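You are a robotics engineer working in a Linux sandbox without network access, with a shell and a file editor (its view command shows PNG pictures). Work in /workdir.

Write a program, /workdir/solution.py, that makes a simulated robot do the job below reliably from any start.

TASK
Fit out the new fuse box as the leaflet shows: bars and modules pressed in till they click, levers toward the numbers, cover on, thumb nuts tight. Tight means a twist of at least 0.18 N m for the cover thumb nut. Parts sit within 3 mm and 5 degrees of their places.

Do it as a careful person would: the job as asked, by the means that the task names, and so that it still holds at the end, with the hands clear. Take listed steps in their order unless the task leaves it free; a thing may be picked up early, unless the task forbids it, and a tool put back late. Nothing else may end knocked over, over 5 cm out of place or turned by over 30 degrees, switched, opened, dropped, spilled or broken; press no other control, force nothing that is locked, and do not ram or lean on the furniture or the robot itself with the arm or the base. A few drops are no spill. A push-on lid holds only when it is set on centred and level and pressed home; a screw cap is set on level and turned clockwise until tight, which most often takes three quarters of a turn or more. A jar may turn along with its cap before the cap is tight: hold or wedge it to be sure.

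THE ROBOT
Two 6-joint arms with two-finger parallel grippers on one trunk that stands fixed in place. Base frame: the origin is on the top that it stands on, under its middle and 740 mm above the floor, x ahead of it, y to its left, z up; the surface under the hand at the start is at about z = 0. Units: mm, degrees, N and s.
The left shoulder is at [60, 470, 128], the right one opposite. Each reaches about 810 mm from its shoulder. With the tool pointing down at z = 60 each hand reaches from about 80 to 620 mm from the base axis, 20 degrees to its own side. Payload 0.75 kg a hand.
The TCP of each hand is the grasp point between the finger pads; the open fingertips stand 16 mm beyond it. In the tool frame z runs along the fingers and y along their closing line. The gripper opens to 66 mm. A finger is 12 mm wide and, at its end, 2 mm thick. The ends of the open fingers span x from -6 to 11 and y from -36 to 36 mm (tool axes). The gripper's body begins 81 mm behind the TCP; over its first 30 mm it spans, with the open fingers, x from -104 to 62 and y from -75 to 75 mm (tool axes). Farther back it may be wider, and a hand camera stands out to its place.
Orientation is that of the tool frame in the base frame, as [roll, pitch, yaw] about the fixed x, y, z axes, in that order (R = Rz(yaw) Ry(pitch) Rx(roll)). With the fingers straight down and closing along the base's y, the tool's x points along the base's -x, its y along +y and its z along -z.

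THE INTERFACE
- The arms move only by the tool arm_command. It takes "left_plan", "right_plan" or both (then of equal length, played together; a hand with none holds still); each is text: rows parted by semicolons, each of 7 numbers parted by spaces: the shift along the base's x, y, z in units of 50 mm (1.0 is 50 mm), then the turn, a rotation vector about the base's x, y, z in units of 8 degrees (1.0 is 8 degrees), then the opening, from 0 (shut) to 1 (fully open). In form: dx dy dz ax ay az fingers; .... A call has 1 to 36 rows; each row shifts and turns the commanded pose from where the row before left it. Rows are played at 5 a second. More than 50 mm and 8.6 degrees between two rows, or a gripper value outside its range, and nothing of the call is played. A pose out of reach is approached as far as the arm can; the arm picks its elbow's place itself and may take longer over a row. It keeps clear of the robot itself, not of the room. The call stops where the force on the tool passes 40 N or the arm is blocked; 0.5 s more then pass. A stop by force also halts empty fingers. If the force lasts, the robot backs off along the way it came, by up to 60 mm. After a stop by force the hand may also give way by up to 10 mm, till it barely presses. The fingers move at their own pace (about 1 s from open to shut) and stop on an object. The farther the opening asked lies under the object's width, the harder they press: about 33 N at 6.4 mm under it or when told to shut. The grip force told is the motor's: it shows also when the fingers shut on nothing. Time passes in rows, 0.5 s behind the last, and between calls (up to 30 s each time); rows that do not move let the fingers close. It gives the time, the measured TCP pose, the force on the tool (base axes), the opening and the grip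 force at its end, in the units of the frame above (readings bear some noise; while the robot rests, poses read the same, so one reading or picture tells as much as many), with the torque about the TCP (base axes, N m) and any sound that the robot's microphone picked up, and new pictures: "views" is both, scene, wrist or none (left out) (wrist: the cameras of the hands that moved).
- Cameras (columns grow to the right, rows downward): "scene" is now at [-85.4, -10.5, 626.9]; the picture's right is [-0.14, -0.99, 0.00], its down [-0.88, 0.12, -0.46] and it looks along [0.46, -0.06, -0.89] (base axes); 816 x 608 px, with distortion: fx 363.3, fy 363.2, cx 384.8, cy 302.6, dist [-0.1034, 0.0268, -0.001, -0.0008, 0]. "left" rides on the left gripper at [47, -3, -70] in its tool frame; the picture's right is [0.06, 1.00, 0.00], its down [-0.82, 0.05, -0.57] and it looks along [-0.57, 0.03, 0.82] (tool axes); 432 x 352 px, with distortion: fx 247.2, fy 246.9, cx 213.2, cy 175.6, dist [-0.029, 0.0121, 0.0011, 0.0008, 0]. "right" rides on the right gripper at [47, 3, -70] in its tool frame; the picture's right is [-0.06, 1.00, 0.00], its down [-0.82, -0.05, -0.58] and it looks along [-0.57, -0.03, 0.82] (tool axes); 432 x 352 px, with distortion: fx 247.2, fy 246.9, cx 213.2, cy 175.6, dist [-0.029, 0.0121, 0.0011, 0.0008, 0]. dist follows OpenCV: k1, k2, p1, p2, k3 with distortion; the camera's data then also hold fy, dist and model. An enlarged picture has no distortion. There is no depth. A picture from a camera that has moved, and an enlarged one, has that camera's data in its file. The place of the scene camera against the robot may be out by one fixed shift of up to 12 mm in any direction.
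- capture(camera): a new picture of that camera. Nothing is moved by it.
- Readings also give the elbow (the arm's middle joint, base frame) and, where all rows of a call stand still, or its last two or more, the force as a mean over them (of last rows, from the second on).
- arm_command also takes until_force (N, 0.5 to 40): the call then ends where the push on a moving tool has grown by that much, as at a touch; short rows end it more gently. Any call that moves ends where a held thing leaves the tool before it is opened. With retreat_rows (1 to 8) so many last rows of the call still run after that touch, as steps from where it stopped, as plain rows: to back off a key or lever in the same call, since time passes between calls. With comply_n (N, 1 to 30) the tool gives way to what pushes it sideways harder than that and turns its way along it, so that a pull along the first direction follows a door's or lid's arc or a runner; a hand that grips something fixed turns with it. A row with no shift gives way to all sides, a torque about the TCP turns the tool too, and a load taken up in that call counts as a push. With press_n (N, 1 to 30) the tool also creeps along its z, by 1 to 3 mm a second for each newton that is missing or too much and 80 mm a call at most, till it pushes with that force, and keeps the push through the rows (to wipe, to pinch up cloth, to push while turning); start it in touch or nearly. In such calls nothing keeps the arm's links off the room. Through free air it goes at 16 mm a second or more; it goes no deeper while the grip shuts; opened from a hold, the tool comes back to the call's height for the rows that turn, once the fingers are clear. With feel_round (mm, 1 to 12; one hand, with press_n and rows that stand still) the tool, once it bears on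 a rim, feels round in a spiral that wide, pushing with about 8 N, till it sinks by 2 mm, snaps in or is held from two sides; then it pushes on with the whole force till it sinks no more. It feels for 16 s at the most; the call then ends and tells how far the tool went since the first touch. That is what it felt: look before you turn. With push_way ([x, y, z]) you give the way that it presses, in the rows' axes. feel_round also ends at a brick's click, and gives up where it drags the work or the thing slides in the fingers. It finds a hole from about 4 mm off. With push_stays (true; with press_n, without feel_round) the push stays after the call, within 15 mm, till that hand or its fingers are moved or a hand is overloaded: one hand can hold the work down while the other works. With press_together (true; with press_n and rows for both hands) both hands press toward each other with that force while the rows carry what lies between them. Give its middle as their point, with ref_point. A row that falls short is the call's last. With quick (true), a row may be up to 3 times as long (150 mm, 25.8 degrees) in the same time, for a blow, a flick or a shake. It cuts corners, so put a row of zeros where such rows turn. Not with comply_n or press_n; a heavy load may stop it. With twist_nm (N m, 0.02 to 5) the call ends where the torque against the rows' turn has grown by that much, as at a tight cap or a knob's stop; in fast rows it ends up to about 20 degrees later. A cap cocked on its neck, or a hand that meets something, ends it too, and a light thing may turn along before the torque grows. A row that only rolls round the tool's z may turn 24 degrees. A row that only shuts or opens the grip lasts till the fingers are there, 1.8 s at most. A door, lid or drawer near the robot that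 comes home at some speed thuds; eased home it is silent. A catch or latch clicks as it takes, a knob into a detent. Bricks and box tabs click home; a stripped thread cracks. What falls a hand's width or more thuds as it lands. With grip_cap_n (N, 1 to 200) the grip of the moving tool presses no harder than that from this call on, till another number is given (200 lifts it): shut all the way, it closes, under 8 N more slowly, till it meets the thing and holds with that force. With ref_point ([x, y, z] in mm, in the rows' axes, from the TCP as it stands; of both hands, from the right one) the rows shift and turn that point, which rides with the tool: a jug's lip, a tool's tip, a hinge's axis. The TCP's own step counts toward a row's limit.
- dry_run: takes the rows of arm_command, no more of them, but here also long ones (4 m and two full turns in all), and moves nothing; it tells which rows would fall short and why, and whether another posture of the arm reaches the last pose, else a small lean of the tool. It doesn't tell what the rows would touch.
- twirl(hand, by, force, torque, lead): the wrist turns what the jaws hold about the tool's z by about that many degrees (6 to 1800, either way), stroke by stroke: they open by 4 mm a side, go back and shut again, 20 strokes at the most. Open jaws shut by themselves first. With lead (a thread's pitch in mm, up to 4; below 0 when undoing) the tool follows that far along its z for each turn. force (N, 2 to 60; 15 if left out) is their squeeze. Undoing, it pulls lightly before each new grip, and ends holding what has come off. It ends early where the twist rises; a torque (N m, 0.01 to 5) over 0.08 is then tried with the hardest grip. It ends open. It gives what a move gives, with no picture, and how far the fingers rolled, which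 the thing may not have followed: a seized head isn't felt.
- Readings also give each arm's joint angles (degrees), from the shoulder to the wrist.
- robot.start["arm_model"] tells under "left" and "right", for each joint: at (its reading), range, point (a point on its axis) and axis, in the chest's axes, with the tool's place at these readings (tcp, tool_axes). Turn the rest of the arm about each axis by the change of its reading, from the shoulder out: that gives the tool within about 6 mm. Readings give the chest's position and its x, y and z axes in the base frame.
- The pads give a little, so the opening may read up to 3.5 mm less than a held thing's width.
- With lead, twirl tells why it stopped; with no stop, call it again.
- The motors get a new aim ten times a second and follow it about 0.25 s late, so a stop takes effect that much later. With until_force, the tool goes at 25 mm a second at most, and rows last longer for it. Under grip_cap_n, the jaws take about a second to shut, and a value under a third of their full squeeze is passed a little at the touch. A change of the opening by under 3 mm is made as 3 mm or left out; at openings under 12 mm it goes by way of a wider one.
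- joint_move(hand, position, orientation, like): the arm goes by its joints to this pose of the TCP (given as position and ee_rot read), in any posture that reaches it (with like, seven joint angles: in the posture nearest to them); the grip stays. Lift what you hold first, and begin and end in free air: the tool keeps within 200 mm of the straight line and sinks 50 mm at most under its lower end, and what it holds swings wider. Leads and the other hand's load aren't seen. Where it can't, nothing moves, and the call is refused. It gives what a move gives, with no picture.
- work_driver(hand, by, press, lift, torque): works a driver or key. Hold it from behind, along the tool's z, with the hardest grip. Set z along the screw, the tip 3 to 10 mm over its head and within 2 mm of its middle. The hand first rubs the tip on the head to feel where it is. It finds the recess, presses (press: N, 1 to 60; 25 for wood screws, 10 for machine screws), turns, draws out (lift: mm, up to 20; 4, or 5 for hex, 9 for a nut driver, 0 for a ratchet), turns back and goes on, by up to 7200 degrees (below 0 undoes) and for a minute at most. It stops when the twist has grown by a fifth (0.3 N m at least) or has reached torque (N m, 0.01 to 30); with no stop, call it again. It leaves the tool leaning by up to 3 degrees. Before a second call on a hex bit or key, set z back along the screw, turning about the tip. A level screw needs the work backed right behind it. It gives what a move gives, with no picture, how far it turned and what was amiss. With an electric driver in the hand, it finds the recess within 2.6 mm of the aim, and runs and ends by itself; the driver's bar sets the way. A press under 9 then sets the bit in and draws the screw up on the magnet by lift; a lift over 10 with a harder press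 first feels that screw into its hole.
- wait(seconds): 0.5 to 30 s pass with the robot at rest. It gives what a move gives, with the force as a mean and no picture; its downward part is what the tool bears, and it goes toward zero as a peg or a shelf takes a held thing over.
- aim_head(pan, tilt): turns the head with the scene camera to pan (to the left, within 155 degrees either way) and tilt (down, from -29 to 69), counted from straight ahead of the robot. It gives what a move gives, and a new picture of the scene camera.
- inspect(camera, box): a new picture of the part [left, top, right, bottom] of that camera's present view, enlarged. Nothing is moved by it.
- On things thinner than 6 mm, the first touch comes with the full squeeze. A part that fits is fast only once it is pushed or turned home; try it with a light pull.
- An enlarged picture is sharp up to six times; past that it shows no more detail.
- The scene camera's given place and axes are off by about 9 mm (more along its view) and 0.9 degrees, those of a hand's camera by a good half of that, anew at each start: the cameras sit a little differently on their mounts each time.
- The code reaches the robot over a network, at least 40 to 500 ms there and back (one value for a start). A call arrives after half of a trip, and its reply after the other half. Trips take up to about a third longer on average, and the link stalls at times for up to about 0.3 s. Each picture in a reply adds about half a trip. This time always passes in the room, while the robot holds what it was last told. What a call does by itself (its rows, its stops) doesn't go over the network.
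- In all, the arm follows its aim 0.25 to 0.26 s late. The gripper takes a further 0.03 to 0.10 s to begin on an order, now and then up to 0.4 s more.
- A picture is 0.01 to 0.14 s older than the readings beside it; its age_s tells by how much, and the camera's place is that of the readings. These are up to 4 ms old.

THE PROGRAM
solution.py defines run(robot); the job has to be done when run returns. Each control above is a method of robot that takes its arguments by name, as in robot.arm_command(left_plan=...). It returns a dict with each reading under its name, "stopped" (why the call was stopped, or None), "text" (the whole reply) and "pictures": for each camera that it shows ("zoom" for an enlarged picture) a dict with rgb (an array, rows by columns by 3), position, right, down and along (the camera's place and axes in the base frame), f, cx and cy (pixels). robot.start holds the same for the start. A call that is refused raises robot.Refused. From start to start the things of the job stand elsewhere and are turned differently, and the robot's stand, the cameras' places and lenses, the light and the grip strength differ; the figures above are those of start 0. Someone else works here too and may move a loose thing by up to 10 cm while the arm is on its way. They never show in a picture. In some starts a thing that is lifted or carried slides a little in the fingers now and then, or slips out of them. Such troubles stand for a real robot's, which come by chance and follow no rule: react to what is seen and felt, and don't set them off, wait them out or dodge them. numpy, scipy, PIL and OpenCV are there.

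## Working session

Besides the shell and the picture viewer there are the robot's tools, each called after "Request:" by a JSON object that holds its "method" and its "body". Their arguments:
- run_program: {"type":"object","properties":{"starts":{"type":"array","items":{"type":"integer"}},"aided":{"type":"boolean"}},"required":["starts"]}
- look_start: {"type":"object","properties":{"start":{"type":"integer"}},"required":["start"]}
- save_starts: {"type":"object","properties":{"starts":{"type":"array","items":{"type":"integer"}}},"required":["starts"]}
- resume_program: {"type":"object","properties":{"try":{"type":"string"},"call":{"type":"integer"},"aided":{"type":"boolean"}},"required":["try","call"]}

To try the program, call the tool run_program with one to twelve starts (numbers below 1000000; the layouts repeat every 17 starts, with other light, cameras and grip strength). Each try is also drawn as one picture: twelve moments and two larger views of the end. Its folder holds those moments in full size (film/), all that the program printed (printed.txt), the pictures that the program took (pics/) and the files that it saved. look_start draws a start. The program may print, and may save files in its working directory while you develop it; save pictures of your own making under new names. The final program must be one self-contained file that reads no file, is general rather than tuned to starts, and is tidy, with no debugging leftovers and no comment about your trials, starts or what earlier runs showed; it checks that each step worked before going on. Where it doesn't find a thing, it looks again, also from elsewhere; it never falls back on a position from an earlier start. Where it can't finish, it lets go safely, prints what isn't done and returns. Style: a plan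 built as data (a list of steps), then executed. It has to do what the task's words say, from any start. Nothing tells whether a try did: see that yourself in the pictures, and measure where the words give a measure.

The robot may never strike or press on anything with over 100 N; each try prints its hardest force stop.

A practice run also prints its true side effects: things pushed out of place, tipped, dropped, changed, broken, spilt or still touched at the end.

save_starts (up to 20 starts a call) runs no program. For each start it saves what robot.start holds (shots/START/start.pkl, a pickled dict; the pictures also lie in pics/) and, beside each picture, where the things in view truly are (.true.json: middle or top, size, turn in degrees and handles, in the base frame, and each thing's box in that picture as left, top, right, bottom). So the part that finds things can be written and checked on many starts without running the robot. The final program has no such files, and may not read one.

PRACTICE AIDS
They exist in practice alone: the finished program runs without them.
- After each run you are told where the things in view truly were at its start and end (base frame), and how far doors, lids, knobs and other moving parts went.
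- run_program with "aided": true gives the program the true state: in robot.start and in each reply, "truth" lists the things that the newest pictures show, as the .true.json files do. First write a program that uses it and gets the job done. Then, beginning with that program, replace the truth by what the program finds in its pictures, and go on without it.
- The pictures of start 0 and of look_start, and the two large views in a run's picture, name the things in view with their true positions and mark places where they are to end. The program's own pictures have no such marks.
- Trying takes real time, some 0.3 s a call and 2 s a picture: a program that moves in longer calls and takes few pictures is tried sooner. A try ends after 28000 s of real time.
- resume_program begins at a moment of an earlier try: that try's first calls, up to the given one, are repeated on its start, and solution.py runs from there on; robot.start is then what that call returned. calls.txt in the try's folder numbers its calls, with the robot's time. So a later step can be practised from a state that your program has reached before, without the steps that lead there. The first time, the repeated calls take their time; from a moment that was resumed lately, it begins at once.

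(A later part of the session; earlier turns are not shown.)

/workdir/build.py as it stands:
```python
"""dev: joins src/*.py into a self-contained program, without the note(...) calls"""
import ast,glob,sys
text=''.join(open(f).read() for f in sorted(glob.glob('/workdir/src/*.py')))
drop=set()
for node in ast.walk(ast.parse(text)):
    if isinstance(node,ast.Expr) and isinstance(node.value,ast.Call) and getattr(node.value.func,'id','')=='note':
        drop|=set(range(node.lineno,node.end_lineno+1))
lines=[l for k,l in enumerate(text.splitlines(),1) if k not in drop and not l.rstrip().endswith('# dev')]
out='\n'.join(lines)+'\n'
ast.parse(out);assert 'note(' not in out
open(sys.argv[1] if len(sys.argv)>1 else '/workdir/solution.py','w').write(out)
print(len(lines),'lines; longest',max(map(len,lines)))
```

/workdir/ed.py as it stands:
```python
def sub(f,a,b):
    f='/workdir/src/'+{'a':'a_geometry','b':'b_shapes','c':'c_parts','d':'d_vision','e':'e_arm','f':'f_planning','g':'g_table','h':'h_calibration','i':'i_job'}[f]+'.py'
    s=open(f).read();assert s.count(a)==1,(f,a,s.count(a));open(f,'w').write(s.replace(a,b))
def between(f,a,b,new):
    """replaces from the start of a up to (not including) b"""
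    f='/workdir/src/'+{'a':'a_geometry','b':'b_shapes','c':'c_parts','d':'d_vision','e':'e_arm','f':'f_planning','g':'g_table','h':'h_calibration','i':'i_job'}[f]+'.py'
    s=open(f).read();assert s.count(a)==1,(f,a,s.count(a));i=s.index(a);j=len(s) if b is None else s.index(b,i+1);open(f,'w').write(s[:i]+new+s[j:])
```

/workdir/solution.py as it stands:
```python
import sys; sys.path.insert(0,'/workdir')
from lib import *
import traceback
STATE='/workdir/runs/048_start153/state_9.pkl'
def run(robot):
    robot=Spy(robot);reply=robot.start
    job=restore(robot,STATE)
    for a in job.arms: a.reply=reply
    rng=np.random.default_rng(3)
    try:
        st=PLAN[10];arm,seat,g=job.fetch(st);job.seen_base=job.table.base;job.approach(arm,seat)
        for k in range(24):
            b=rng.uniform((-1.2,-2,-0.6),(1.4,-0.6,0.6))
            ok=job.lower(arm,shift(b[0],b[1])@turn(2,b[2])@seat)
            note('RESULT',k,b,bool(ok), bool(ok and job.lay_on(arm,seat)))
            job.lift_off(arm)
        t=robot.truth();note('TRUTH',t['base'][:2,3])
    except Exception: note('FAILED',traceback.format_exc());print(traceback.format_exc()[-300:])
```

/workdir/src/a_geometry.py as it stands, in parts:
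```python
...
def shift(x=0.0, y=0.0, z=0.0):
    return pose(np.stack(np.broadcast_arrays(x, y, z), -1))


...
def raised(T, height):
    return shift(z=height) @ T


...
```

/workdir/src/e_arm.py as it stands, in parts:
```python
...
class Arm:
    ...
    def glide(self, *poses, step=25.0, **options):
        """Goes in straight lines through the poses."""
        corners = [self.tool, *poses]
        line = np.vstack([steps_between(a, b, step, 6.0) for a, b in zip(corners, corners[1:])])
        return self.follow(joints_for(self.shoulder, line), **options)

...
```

```bash
cd /workdir && python build.py && python lint.py 120; wc -l solution.py; ls old | tail
```

```text
2336 lines; longest 121
unused def run 2325
unused def click_in 2177
unused def lay_on 2190
unused def screw_on 2203
long 2164 121
2336 solution.py
t16.py
t17.py
t2.py
t3.py
t4.py
t5.py
t6.py
t7.py
t8.py
t9.py
```

```bash
cd /workdir && cat src/i_job.py
```

```text
# ---------------------------------------------------------------------------
# The job
# ---------------------------------------------------------------------------

@dataclass
class Load:
    """A part in a hand, its pose in the tool's frame, and its shape as the hand's camera sees it."""
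    step: Step
    grip: Grip
    in_hand: np.ndarray
    shape: Shape

    def held(self, back=0.0, **changes):
        """The grip as it has turned out, or with the hand that much farther back."""
        return replace(self.grip, T=inverse(self.in_hand) @ shift(z=-back), **changes)

    def reversed(self):
        """The same load, taken to be the other way round."""
        kind, half = self.step.kind, turn(2, 180)
        grip = min(kind.grips, key=lambda grip: size(difference(grip.T, half @ self.grip.T)))
        return Load(self.step, grip, self.in_hand @ half, kind.shape)

    @property
    def askew(self):
        """Whether it has slid too far in the fingers to be pressed home."""
        slide = inverse(self.in_hand) @ inverse(self.grip.T)
        tips = apply(self.grip.T, FINGER_END)
        return size(apply(slide, tips) - tips) > 5.5 or size(difference(slide, np.eye(4))[3:]) > 10


class Job:
    def __init__(self, robot):
        self.robot, self.arms = robot, [Arm(robot, hand) for hand in SHOULDERS]
        self.table = Table(robot, self.arms)
        self.failed_grips, self.caught, self.seen_base = [], [], None
        self.mishaps = (Trouble, robot.Refused, ValueError, IndexError)  # the last two come from degenerate fits

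    # Getting to know the table

    def prepare(self):
        for _ in range(3):
            try:
                self.withdraw()
                return self.calibrate()
            except self.mishaps as mishap:
                reason = mishap
                note("TROUBLE", str(mishap))
        raise Trouble(f"the table is not made out: {reason}")

    def calibrate(self):
        table = self.table
        table.base, table.loose = None, {}
        park(self.arms)
        calibration = Calibration(table, self.find_base())
        calibration.solve()
        self.survey()
        room = table.room()
        for arm in self.arms:
            calibration.measure(arm, room)
            park([arm], room)
        note("calibrated", calibration.values, table.base[:3, 3])
        self.survey()

    def find_base(self):
        for effort, pan in itertools.product((2, 4), self.table.pans):
            self.table.face(pan)
            fit = self.table.find(BASE, effort=effort)
            if fit:
                return fit
        raise Trouble("the base is not found")

    def survey(self):
        table, views = self.table, []
        table.leaflets = []
        for pan in table.pans:
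            table.face(pan)
            table.find_leaflets()
            table.find_parts([step for step in PLAN
                              if step not in table.seated and (not views or step not in table.loose)])
            views.append(table.view)
            note("survey", pan, len(table.leaflets), view=table.view, draw=table.things() + [(LEAFLET.shape, T) for T in table.leaflets])
        table.map_clutter(views)
        table.face(table.pans[0])

    def look_again(self, step, caught, afresh):
        """Has the head find the base and the loose parts anew. Afresh, it forgets this part's place and the clutter."""
        table, held = self.table, [arm.load.step for arm in self.arms if arm.load]
        park(self.arms, table.room())
        table.face(table.pans[0])
        before, views = table.loose.pop(step, None), []
        table.follow_base()
        wanted = [other for other in PLAN if other not in table.seated + held]
        there = NO_FIT if held else table.find_at_seat(step)
        if caught or there.quality > GOOD_MATCH:
            table.loose[step] = there.T if there.quality > GOOD_MATCH else table.base @ step.seat
            wanted.remove(step)
        elif before is not None and not afresh:
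            table.loose[step] = before
        for pan in table.pans:
            if wanted or afresh:
                table.face(pan)
                table.find_parts(wanted, doubted=step)
                wanted = [other for other in wanted if other not in table.loose]
                views.append(table.view)
                note("again", pan, [step.name for step in wanted], view=table.view, draw=table.things())
        if afresh and not wanted and not held:
            table.map_clutter(views)

    # Moving parts

    def hover(self, arm, tools, room):
        """Goes to the first of these poses that the arm can reach."""
        park([other for other in self.arms if other is not arm], room)
        postures = joints_for(arm.shoulder, tools)
        margins = joint_margin(postures)
        if margins.max() < -2:
            raise Trouble("the place is out of reach")
        arm.follow(passage(arm, room, postures[np.argmax(margins >= min(2, margins.max()))]), 2)

    def rise(self, arm, height):
        tool = arm.tool
        heights = np.arange(height, 0, -5.0)
        heights = heights[joint_margin(joints_for(arm.shoulder, raised(tool, heights))) > -1]
        if len(heights):
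            arm.glide(raised(tool, heights[0]), rest=0)

    def sight_loose(self, arm, step, T, doubt):
        """The pose of a loose part near T, as the hand's camera sees it. At first sight it may lie the other way."""
        view, _ = arm.look()
        kind, first = step.kind, doubt > 3
        others = [(shape, P) for shape, P in self.table.things(step) if in_line(view, shape, P, kind.shape, T)]
        others.append((fingers(round(arm.width)), view.T @ inverse(arm.mount)))
        fit = seen_close(view, kind, T, others, doubt)
        if first and fit.quality < 0.5 and kind.lies_flat(T):
            rival = max((seen_close(view, kind, P, others, doubt) for P in kind.lookalikes(fit.T)), key=by_quality)
            note("rival", fit.quality, rival.quality, difference(rival.T, fit.T))
            fit = rival if rival.quality > max(1.15 * fit.quality, 0.4) else fit
        note("loose", step.name, fit.quality, difference(fit.T, T), view=view, draw=[(kind.shape, fit.T), others[-1]])
        if fit.quality < (0.24 if first else 0.2):
            raise Trouble("it is not where it was seen")
        return fit.T

    def sight_load(self, arm, view, others=(), play=1.0):
        """Sees how the part sits in the hand. It is taken to have slid only where that fits the picture much better."""
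        load, tool = arm.load, view.T @ inverse(arm.mount)
        if not arm.holds:
            raise Trouble("it is not between the fingers")
        T, others = tool @ load.in_hand, [(fingers(round(arm.width)), tool), *others]
        kept, slid = (np.linalg.inv(swayed(apply(tool, FINGER_END), T, spreads(*errors, axes=tool)))
                      for errors in (play * np.array([0.6, 0.5, 0.6, 0.4, 0.7, 0.4]), (3.5, 0.6, 3.5, 0.8, 7, 0.8)))
        near = fit_edges(view, load.shape, T, kept, others, (round(3 * play), 2, 2))
        far = sight(view, load.shape, T, slid, others, 2 if near.quality > 0.45 else 5)
        fit = far if far.quality > max(1.2 * near.quality, 0.38) else near
        if fit is far and load.step.kind is NUT:  # only its flutes may have turned, so the plain shape has to agree
            plain = [fit_edges(view, NUT.shape, P, kept, others, (2, 2)).quality for P in (near.T, far.T)]
            fit = far if plain[1] > 1.3 * plain[0] else near
        note("load", near.quality, far.quality, arm.width, difference(inverse(tool) @ fit.T, load.in_hand), view=view, draw=[(load.shape, fit.T), others[0]])
        before, after = (snugness(view, load.shape, P, others) for P in (T, fit.T))
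        if size(difference(fit.T, T)) > 0.7 and after > 1.1 * before:
            T, load.in_hand = fit.T, inverse(tool) @ fit.T
        return T

    def pick(self, step, arm, grip):
        """Closes the fingers on a loose part, unless it turns out to lie otherwise than the grip was chosen for."""
        table, kind, shape = self.table, step.kind, step.kind.shape
        planned, arm.opening = table.loose[step], grip.opening
        tools = grip.before(planned, np.array([40.0, 34] if grip.spare else [90.0, 75, 60, 45, 35]))
        in_view = np.r_[arm.would_see(tools[:-1], apply(planned, shape.middle)), True]
        self.failed_grips.append(grip)
        self.hover(arm, tools[in_view], table.room())
        T = self.sight_loose(arm, step, planned, 5)
        table.loose[step] = kind.levelled(T) if kind.lies_flat(T) else T
        if size(difference(T, planned)) > 8:
            self.failed_grips.pop()
            return False
        for distance, doubt in ((28, 2), (10, 1.5), (0, 1.5)):
            arm.reach(grip.before(T, distance), 2.5 if distance > 10 else 1.3)
            note("at", distance, difference(arm.tool, grip.before(T, distance)), arm.reply[arm.hand + "_force"])
            if grip.beside and not distance:
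                arm.glide(T @ shift(z=-1.2) @ grip.T, step=2, rest=2)
            T = self.sight_loose(arm, step, T, doubt)
        off = difference(inverse(arm.tool) @ T, inverse(grip.T))
        note("grip", off)
        if size(off[:3]) > 4.5:
            raise Trouble("the fingers are not at it")
        arm.set_opening(0)
        arm.load, arm.caught = Load(step, grip, moved(inverse(grip.T), off * (1, 0, 1, 0, 1, 0)), shape), False
        del table.loose[step]
        view, _ = arm.look()
        T = self.sight_load(arm, view, [(table.box, table.base)], 1.7 if kind.lies_flat(T) else 3)
        arm.load.shape = as_seen(view, shape, T, [(fingers(round(arm.width)), T @ inverse(arm.load.in_hand))])
        self.failed_grips.pop()
        return True

    def let_go(self, arm, height):
        """Opens the fingers and draws them off the part."""
        grip = arm.load.grip
        arm.set_opening(min(grip.opening, WIDEST_RELEASE))
        arm.load = None
        arm.glide(arm.tool @ shift(z=-35) if grip.spare else raised(arm.tool, 25), step=12, rest=0)
        self.rise(arm, height - 25)

    def set_down(self, arm, T):
        load, table = arm.load, self.table
        self.hover(arm, raised(T @ inverse(load.in_hand), np.array([70.0, 55, 40])), table.room())
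        self.sight_load(arm, arm.look()[0])
        tool = T @ inverse(load.in_hand)
        tool = raised(tool, max(0.0, 1.0 - apply(tool, finger_cloud(round(arm.width)))[:, 2].min()))
        arm.reach(raised(tool, 10), 2.5)
        arm.glide(raised(tool, -3), step=4, touching=True)
        note("down", difference(arm.tool, tool), arm.reply[arm.hand + "_force"])
        arm.bear(apply(arm.tool, FINGER_END), 1.0, (0.5, 1))
        table.loose[load.step] = T
        self.let_go(arm, 35)
        table.loose[load.step] = load.step.kind.levelled(self.sight_loose(arm, load.step, T, 3))
        self.rise(arm, 45)

    def shove(self, step):
        """Pushes a part that no grip can get at toward more room."""
        table, planned = self.table, self.table.loose[step]
        arm, start, way = best_shove(self.arms, step.kind, planned, table.room(), table.room(step))
        arm.opening = 50
        self.hover(arm, raised(start, np.array([45.0])), table.room())
        start = shift(*difference(self.sight_loose(arm, step, planned, 5), planned)[:2]) @ start
        arm.set_opening(0)
        arm.reach(raised(start, 10), 2.5)
        arm.glide(start, pose((SHOVE + SHOVE_GAP) * way) @ start, step=6, touching=True, until_force=20)
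        note("shoved", arm.hand, way, start[:3, 3], start[:3, 2], arm.reply["stopped"])
        arm.glide(pose((0, 0, 12) - 6 * way) @ arm.tool, rest=0)
        table.loose[step] = pose(SHOVE * way) @ planned

    def fetch(self, step):
        """Brings the part, by way of other places if need be, into a hand that can seat it.

        Gives the arm, the seat on the base, and whether the part sits in its guides already."""
        table = self.table
        for _ in range(9):
            held, start, seat = any(arm.load for arm in self.arms), table.loose.get(step), table.base @ step.seat
            if not held and start is None:
                raise Trouble("it is not found")
            guided = not held and step.within_guides(inverse(table.base) @ start)
            if guided:
                leg = seating_leg(self.arms, step, seat, table.room(step))
                table.loose[step] = raised(leg.to, start[2, 3] - seat[2, 3])
            else:
                leg = route(self.arms, step, start, seat, table.room(step), self.failed_grips)
            if leg is None:
                if not held:
                    self.shove(step)
                raise Trouble("no grip brings it toward its seat")
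            note("leg", step.name, leg.arm.hand, held or (leg.grip.spare and ("spare", leg.grip.width)) or step.kind.grips.index(leg.grip), leg.cost, leg.final, guided, leg.to[:3, 3], leg.to[2, :3])
            if not held and not self.pick(step, leg.arm, leg.grip):
                continue
            if not held and not guided:
                self.rise(leg.arm, 85)
                self.sight_load(leg.arm, leg.arm.look()[0])
            if leg.final:
                return leg.arm, inverse(table.base) @ leg.to, guided
            self.set_down(leg.arm, leg.to)
        raise Trouble("it does not get nearer to its seat")

    # Seating parts

    def sight_base(self, arm, view, doubt, others):
        """The base's pose as the hand's camera sees it. It stands on the table, so its height and tilt are known."""
        table, tool = self.table, view.T @ inverse(arm.mount)
        others = [(fingers(round(arm.width)), tool), *others]
        expected = moved(self.seen_base, 0.4 * difference(BASE.levelled(self.seen_base), self.seen_base))
        prior = spreads(doubt, doubt, 0.9, 0.25, 0.25, doubt / 3)
        fit = fit_edges(view, table.box, expected, prior, others, (4, 2, 2))
        if doubt > 2 or fit.quality < 0.35:
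            wide = sight(view, table.box, expected, spreads(5, 5, 1.2, 0.3, 0.3, 2), others, 2)
            fit = max(fit, wide, key=by_quality)
        note("base", fit.quality, difference(fit.T, self.seen_base), view=view, draw=[(table.box, fit.T), *others])
        if fit.quality < 0.25:
            raise Trouble("the base is not where it was seen")
        self.seen_base = fit.T

    def offset(self, arm, seat, doubt=1.2):
        """How far the held part is off its seat, in the base's axes."""
        view, _ = arm.look()
        part = self.sight_load(arm, view, [(self.table.box, self.seen_base)])
        self.sight_base(arm, view, doubt, [(arm.load.shape, part)])
        return difference(inverse(self.seen_base) @ part, seat)

    def over_seat(self, arm, seat, x, z):
        """The tool's pose that holds the part that far from its seat."""
        return self.seen_base @ shift(x, 0, z) @ seat @ inverse(arm.load.in_hand)

    def line_up(self, arm, seat, x, z, within):
        for _ in range(4):
            if arm.load.askew:
                raise Trouble("it has slid in the fingers")
            arm.glide(self.over_seat(arm, seat, x, z), rest=2, step=15)
            off = self.offset(arm, seat) - (x, 0, z, 0, 0, 0)
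            note("line", x, z, off)
            if size(off[:2]) < within and abs(off[2]) < 4 and size(off[3:]) < 1.5:
                break

    def approach(self, arm, seat):
        """Brings the held part over its seat, or beside it where it has a neighbour."""
        table, way = self.table, arm.load.step.fastening
        self.hover(arm, self.over_seat(arm, seat, way.beside, way.over + np.array([12.0, 6, 0])), table.room())
        off = self.offset(arm, seat, 3)
        note("hover", off)
        if size(off[:2] - (way.beside, 0)) > 2.5 or size(off[3:]) > 1.5:
            self.line_up(arm, seat, way.beside, way.over, 2.5)
        self.line_up(arm, seat, way.beside * 0.7, way.stages[0], 3.0)

    def lower(self, arm, seat):
        """Lets the part down into its guides; tells whether it has found them."""
        way = arm.load.step.fastening
        self.line_up(arm, seat, way.beside * 0.15, way.stages[1], 1.6)
        arm.glide(*(self.over_seat(arm, seat, -0.04 * way.beside, z) for z in (way.stages[1] - 3, way.resting - 2)),
                  step=4, rest=2, touching=True, until_force=16)
        off = self.offset(arm, seat)
        note("lowered", off, arm.reply[arm.hand + "_force"], arm.caught, bool(arm.reply["stopped"]))
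        if way.guided < off[2] < way.perched:
            off = self.jiggle(arm, seat, off[2])
        return arm.caught or (off[2] < way.guided + 3 * (np.abs(off[:2]).max() < 1.0) and size(off[:2]) < 3.5)

    def jiggle(self, arm, seat, height):
        """Rubs the cover round on the tips of the studs, so that its holes find them, and lets it down further."""
        middle, angles = self.over_seat(arm, seat, 0, height - 5), np.radians(np.arange(0, 721, 60))
        arm.glide(raised(arm.tool, -4), *(shift(2 * np.cos(angles), 2 * np.sin(angles)) @ middle), middle, touching=True)
        note("rubbed", difference(arm.tool, middle), arm.reply[arm.hand + "_force"], bool(arm.reply["stopped"]))
        arm.glide(raised(middle, 3 - height), step=4, rest=2, touching=True, until_force=16)
        off = self.offset(arm, seat)
        note("jiggled", off, arm.reply[arm.hand + "_force"], bool(arm.reply["stopped"]))
        return off

    def lift_off(self, arm):
        """Lifts the part a little. A nut that pulls back has been taken by the thread, and is eased down again."""
        step, before = arm.load.step, arm.tool
        reply = arm.glide(raised(before, step.fastening.stages[1] - step.fastening.resting + 1), step=8, touching=True)
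        note("lifted", reply[arm.hand + "_force"], arm.tool[2, 3] - before[2, 3], reply["stopped"])
        if step.kind is NUT and reply[arm.hand + "_force"][2] < -6.5:
            arm.caught = True
            arm.glide(before, step=8, touching=True)

    def click_in(self, arm, seat):
        """Presses the part harder and harder till it clicks; tells whether it is home."""
        height = np.inf
        for force in (10, 14, 18, 22, 27, 32, 36):
            arm.press(apply(self.seen_base, seat[:3, 3]), force)
            off = self.offset(arm, seat)
            note("pressed", force, arm.caught, off, arm.reply[arm.hand + "_force"])
            if arm.caught and (off[2] < 1.2 or height - 0.3 < off[2] < 4.5):
                return True
            if not arm.caught and (size(off[3:]) > 5 or (force > 20 and off[2] > arm.load.step.fastening.guided)):
                return False
            height = off[2]
        return off[2] < 1.2

    def lay_on(self, arm, seat):
        """Bears lightly on the cover; tells whether it lies flat on its posts."""
        arm.press(apply(arm.tool, FINGER_END), 5)
        off = self.offset(arm, seat)
        note("laid", off)
        return off[2] < 2.0 and size(off[3:5]) < 1.5

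    def stroke(self, arm, seat):
        """The angles through which the arm has room to turn a nut with one grip: half of a full stroke at least."""
        load, full = arm.load, arm.load.step.fastening.stroke
        angles = np.arange(6.0, full + 1, 6.0)
        costs = grip_costs(arm, load.held(), self.seen_base @ seat @ turn(2, -angles), self.table.room(), 0, True)
        return angles[np.logical_and.accumulate(np.isfinite(costs) | (angles <= full / 2))]

    def screw_on(self, arm, seat):
        """Turns the nut stroke by stroke till it is down and has withstood the twist in two grips running."""
        load, angles, stops = arm.load, self.stroke(arm, seat), 0
        arm.caught = True
        for _ in range(3):
            if arm.reply[arm.hand + "_force"][2] < 6:  # the thread only takes a nut that bears on it
                arm.bear(apply(self.seen_base, seat[:3, 3]), 8, (0.5, 1))
                note("bear", arm.reply[arm.hand + "_force"], difference(inverse(self.seen_base) @ arm.tool @ load.in_hand, seat))
        for _ in range(int(4400 / angles[-1])):
            off = difference(inverse(self.seen_base) @ arm.tool @ load.in_hand, seat)
            nut = self.seen_base @ shift(*off[:3]) @ seat
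            press = 2.0 if off[2] > load.step.fastening.resting - 1 else 0.5
            way = raised(nut, -PITCH * angles / 360 - press) @ turn(2, -angles) @ inverse(load.in_hand)
            reply = arm.follow(joints_for(arm.shoulder, way), 2, touching=True, twist_nm=TWIST)
            stops = stops + 1 if "torque" in (reply["stopped"] or "") and arm.holds else 0
            turned = size(difference(arm.tool @ load.in_hand, nut)[3:])
            note("stroke", _, off[2], turned, reply["stopped"], reply[arm.hand + "_force"], reply[arm.hand + "_moment"], arm.width)
            if stops >= 2 and off[2] < 1.8:
                return True
            arm.set_opening(load.grip.opening)
            if turned > angles[0]:
                back = raised(nut, 1.0) @ turn(2, angles[0] - angles[angles < turned][::-1]) @ inverse(load.in_hand)
                arm.follow(joints_for(arm.shoulder, back), 2)
            self.close_on(arm, seat, nut)
        raise Trouble("it does not get tight")

    def close_on(self, arm, seat, T):
        """Takes hold of a part that sits at its seat."""
        load = arm.load
        for _ in range(2):
            T = self.sight_seated(arm, load.step, seat, T)
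            arm.reach(T @ load.grip.T, 1.3)
        load.in_hand = inverse(arm.tool) @ T
        arm.set_opening(0)

    def sight_seated(self, arm, step, seat, T):
        """The pose of a part that was let go at or just over its seat."""
        view, _ = arm.look()
        tool, before = view.T @ inverse(arm.mount), self.seen_base
        self.sight_base(arm, view, 1.2, [(step.kind.shape, T)])
        T = self.seen_base @ shift(z=difference(inverse(before) @ T, seat)[2]) @ seat
        others = [(self.table.box, self.seen_base), (fingers(round(arm.width)), tool)]
        fit = sight(view, step.kind.shape, T, spreads(1, 1, 1.5, 0.5, 1.5, 0.5, axes=self.seen_base), others)
        colours = colour_match(view, step.kind.shape, fit.T, others)
        note("on seat", step.name, fit.quality, colours, difference(inverse(self.seen_base) @ fit.T, seat), view=view, draw=[(step.kind.shape, fit.T)])
        if fit.quality * np.sqrt(max(colours, 0.25)) < 0.24 or not step.within_guides(inverse(self.seen_base) @ fit.T):
            raise Trouble("it is not at its seat")
        return fit.T

    def install(self, step):
        table, way, aside = self.table, step.fastening, 0.0
        arm, seat, guided = self.fetch(step)
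        self.seen_base = table.base
        if guided:
            arm.caught = step in self.caught
            self.offset(arm, seat, 3)
        else:
            self.approach(arm, seat)
            arm.caught = False
            guided = self.lower(arm, seat)
        for _ in range(3 if step.kind.deceptive else 5):
            if guided and getattr(self, way.action)(arm, seat):
                return self.leave(arm, seat)
            tilt = difference(inverse(self.seen_base) @ arm.tool @ arm.load.in_hand, seat)[4]
            aside -= way.dodge * np.clip(tilt, -1, 1)
            if not arm.caught:
                self.lift_off(arm)
            if arm.caught:
                break
            guided = self.lower(arm, shift(aside) @ seat)
        if step.kind.deceptive and not arm.caught:
            arm.load = arm.load.reversed()
        raise Trouble("it does not go home")

    def leave(self, arm, seat):
        """Lets go of a fastened part and sees that it stays home."""
        table, step = self.table, arm.load.step
        self.caught += [step] * arm.caught
        self.let_go(arm, 45)
        off = difference(inverse(self.seen_base) @ self.sight_seated(arm, step, seat, self.seen_base @ seat), seat)
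        if off[2] > 3.6:
            raise Trouble("it stands proud of its seat")
        table.base = BASE.levelled(moved(table.base, 0.5 * difference(self.seen_base, table.base)))
        table.seated.append(step)
        self.rise(arm, 30)

    def withdraw(self):
        """Draws the hands up. A part that has caught is let go of, never pulled at; tells whether there was one."""
        for arm in self.arms:
            if arm.load and arm.load.step.kind is NUT and not arm.caught:
                self.lift_off(arm)
        caught = [arm.load.step for arm in self.arms if arm.load and arm.caught and arm.holds]
        self.caught += caught
        for arm in self.arms:
            if arm.load and (arm.caught or not arm.holds):
                arm.set_opening(min(arm.load.grip.opening, WIDEST_RELEASE))
                arm.load = None
            if arm.tool[2, 3] < 170:
                self.rise(arm, 180 - arm.tool[2, 3])
        return bool(caught)

    def carry_out(self, step):
        self.failed_grips = []
        for attempt in range(12):
            try:
                if attempt:
                    caught, afresh = self.withdraw(), attempt % 3 == 0
                    if afresh or not any(arm.load and arm.load.askew for arm in self.arms):  # else it is set down first
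                        self.look_again(step, caught, afresh)
                return self.install(step)
            except self.mishaps as mishap:
                reason = mishap
                note("TROUBLE", step.name, repr(mishap))
        raise Trouble(f"the {step.name} is not fitted: {reason}")

    def finish(self):
        """Sets down what is still held and draws the hands clear."""
        self.withdraw()
        for arm in self.arms:
            if arm.load:
                room, grip = self.table.room(), arm.load.held(DROP)
                places, cramped = resting_places(arm.load.step.kind, room, 1200)
                self.set_down(arm, places[np.argmin(grip_costs(arm, grip, places, room, 70) + cramped)])
        park(self.arms, self.table.room())


def run(robot):
    job = Job(robot)
    try:
        job.prepare()
        for step in PLAN:
            job.carry_out(step)
    except Trouble as trouble:
        print(f"Stopped: {trouble}. Not done: {', '.join(step.name for step in PLAN if step not in job.table.seated)}.")
    try:
        job.finish()
    except job.mishaps as mishap:
        print(f"The hands are not parked: {mishap}.")
```

```bash
cd /workdir && python - <<'E'
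from ed import sub
sub('i','''        arm.glide(raised(arm.tool, -4), *(shift(2 * np.cos(angles), 2 * np.sin(angles)) @ middle), middle, touching=True)
''','''        ring = shift(2 * np.cos(angles), 2 * np.sin(angles)) @ middle
        arm.glide(raised(arm.tool, -4), *ring, middle, touching=True)
''')
E
python build.py && python lint.py 120; cp solution.py old/solution_052.py; cp -r src old/src_052; cat src/e_arm.py
```

```text
2337 lines; longest 120
unused def run 2326
unused def click_in 2178
unused def lay_on 2191
unused def screw_on 2204


# ---------------------------------------------------------------------------
# An arm: its soft joints, the errors of its readings and its camera
# ---------------------------------------------------------------------------

ROW_SHIFT, ROW_TURN, MOST_ROWS = 45.0, 8.2, 36
TUCKED = np.array([0.0, -15.0, 80.0, 0.0, 105.0, 0.0])
STIFFNESS = np.array([3.0, 6.0, 5.0, 2.0, 2.0, 1.0])  # N m per degree


def friction(q):
    """How far each joint trails its aim."""
    return np.array([0.125, 0.0016 * wrist_reach(q), 0.35, 0.13, 0.19, 0.12])


def sag(q):
    """How far each joint hangs beyond its aim."""
    return np.array([0, 0.0023 * wrist_reach(q), 0.5 * np.sin(np.radians(q[1] + q[2])), 0, 0, 0])


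def steps_between(a, b, step=ROW_SHIFT, angle=ROW_TURN):
    """Evenly spaced poses after a, up to b."""
    change = difference(b, a)
    count = int(np.ceil(max(size(change[:3]) / step, size(change[3:]) / angle, 1e-6)))
    return moved(a, np.arange(1, count + 1)[:, None] / count * change)


def joint_steps(shoulder, corners, step=36.0, angle=7.2):
    """Joint angles along straight lines between the corners, evenly spaced in the tool's motion."""
    fine = np.vstack([np.linspace(a, b, 24, endpoint=False) for a, b in zip(corners, corners[1:])] + [corners[-1]])
    poses = tool_pose(shoulder, fine)
    change = difference(poses[1:], poses[:-1])
    effort = np.r_[0, np.cumsum(np.maximum(size(change[:, :3]) / step, size(change[:, 3:]) / angle) + 1e-6)]
    marks = np.linspace(0, effort[-1], int(np.ceil(effort[-1])) + 1)[1:]
    return np.column_stack([np.interp(marks, effort, joint) for joint in fine.T])


class Arm:
    """Poses and joint angles are the true ones, as far as they are known, unless they are called `read`."""

    def __init__(self, robot, hand):
        self.robot, self.hand, self.reply = robot, hand, robot.start
        self.side, self.drift = 1 if hand == "left" else -1, np.zeros(3)
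        self.read_mount = inverse(self.read_pose) @ camera_pose(robot.start["pictures"][hand])
        self.offsets, self.shoulder, self.mount = np.zeros(6), SHOULDERS[hand], self.read_mount
        self.opening, self.lead = FULL_OPENING, np.zeros(6)
        self.load, self.caught = None, False

    @property
    def read_pose(self):
        rotation = Rotation.from_euler("xyz", self.reply[self.hand + "_ee_rot"], degrees=True)
        return pose(self.reply[self.hand + "_position"] + self.drift, rotation.as_matrix())

    @property
    def joints(self):
        return joints_for(SHOULDERS[self.hand], self.read_pose) + self.offsets

    @property
    def tool(self):
        return tool_pose(self.shoulder, self.joints)

    @property
    def width(self):
        return self.reply[self.hand + "_gripper_width"]

    @property
    def holds(self):
        return abs(self.width - self.load.grip.width + 1) < 4.5

    def take(self, reply):
        """Keeps the readings and minds any click. After a stop the aim lies just a little above the hand."""
        self.reply = reply
        self.caught |= any(line.startswith("heard") and ("snap" in line or "click" in line)
                           for line in reply["text"].splitlines())
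        if reply["stopped"]:
            self.lead = 0.45 * sag(self.joints)
        return reply

    def aim(self, q, lead):
        return tool_pose(SHOULDERS[self.hand], q - self.offsets + lead - sag(q))

    def rows(self, aims):
        """Rows from the present aim through others."""
        corners = [self.aim(self.joints, self.lead), *aims]
        poses = np.vstack([corners[:1]] + [steps_between(a, b) for a, b in zip(corners, corners[1:])])
        steps = difference(poses[1:], poses[:-1]) / (50, 50, 50, 8, 8, 8)
        return self.still(len(steps)) + np.c_[steps, np.zeros(len(steps))]

    def still(self, count):
        return np.tile([0, 0, 0, 0, 0, 0, self.opening / FULL_OPENING], (count, 1))

    def play(self, rows, **options):
        for first in range(0, len(rows), MOST_ROWS):
            plan = {self.hand + "_plan": as_text(rows[first:first + MOST_ROWS])}
            if self.take(self.robot.arm_command(**plan, **options))["stopped"]:
                break
        return self.reply

    def follow(self, path, rest=1, touching=False, **options):
        """Goes through a list of joint angles. Each joint's aim leads it by as much as friction holds it back."""
        if joint_margin(path).min() < -8:
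            raise Trouble("the place is out of reach")
        last, lead, aims = self.joints, self.lead, []
        for q in path:
            moving = np.abs(q - last) > 0.06
            lead, last = np.where(moving, np.sign(q - last) * friction(q), lead), np.where(moving, q, last)
            aims.append(self.aim(last, lead))
        if not self.play(np.vstack([self.rows(aims), self.still(rest)]), **options)["stopped"]:
            self.lead = lead + (last - self.joints) * (1.0 if touching else 0.4)
        elif not touching:
            raise Trouble(f"the {self.hand} arm was stopped ({self.reply['stopped']})")
        return self.reply

    def glide(self, *poses, step=25.0, **options):
        """Goes in straight lines through the poses."""
        corners = [self.tool, *poses]
        line = np.vstack([steps_between(a, b, step, 6.0) for a, b in zip(corners, corners[1:])])
        return self.follow(joints_for(self.shoulder, line), **options)

    def reach(self, T, within):
        """Goes straight to a pose nearby, till the fingers' ends are that near it."""
        for _ in range(4):
            off = apply(self.tool, FINGER_END) - apply(T, FINGER_END)
            if size(off * (1, 1, 0.6)) < within and size(difference(T, self.tool)[3:]) < 0.9:
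                break
            self.glide(T, rest=2, step=15)
            if size(difference(T, self.tool)[:3]) > 4 and self.reply[self.hand + "_force"][2] > 9:
                raise Trouble("something is in the fingers' way")

    def bear(self, point, force, shares):
        """Bears straight down at a point, reaching the force by these shares of the change, a row each."""
        q = self.joints
        frames = joint_frames(self.shoulder, q)
        torques = np.array([T[:3, axis] @ np.cross(point - T[:3, 3], (0, 0, -1)) / 1000
                            for T, axis in zip(frames, JOINT_AXES)])
        lead = np.sign(torques) * friction(q) * (0, 1, 1, 0, 0, 0) * min(force / 4, 1) + force * torques / STIFFNESS
        aims = [self.aim(q, self.lead + share * (lead - self.lead)) for share in shares]
        if not self.play(self.rows(aims))["stopped"]:
            self.lead = lead + q - self.joints

    def press(self, point, force):
        """Presses straight down at a point for a moment and eases off again."""
        self.bear(point, force, (0.25, 0.5, 0.75, 1, 1))
        self.bear(point, 1.0, (0.5, 1))

    def set_opening(self, opening, **options):
        self.opening = min(opening, FULL_OPENING)
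        return self.play(self.still(2), **options)

    def would_see(self, tools, point):
        """For each pose of the tool, whether the point would lie well within the hand's picture."""
        seen = apply(inverse(tools @ self.mount), point[None])[:, 0]
        return size(seen[:, :2]) < 0.55 * seen[:, 2]

    def look(self):
        """A view from the hand's camera, and the joint angles read with it. Later readings are matched to it."""
        height, width = self.robot.start["pictures"][self.hand]["rgb"].shape[:2]
        picture = self.robot.inspect(camera=self.hand, box=[0, 0, width, height])["pictures"]["zoom"]
        stated = camera_pose(picture) @ inverse(self.read_mount)
        self.drift = np.clip(self.drift + stated[:3, 3] - self.read_pose[:3, 3], -2.5, 2.5)
        read = joints_for(SHOULDERS[self.hand], stated)
        return View(picture, tool_pose(self.shoulder, read + self.offsets) @ self.mount), read


def as_text(rows):
    return ";".join(" ".join(f"{value:.5f}" for value in row) for row in rows)
```

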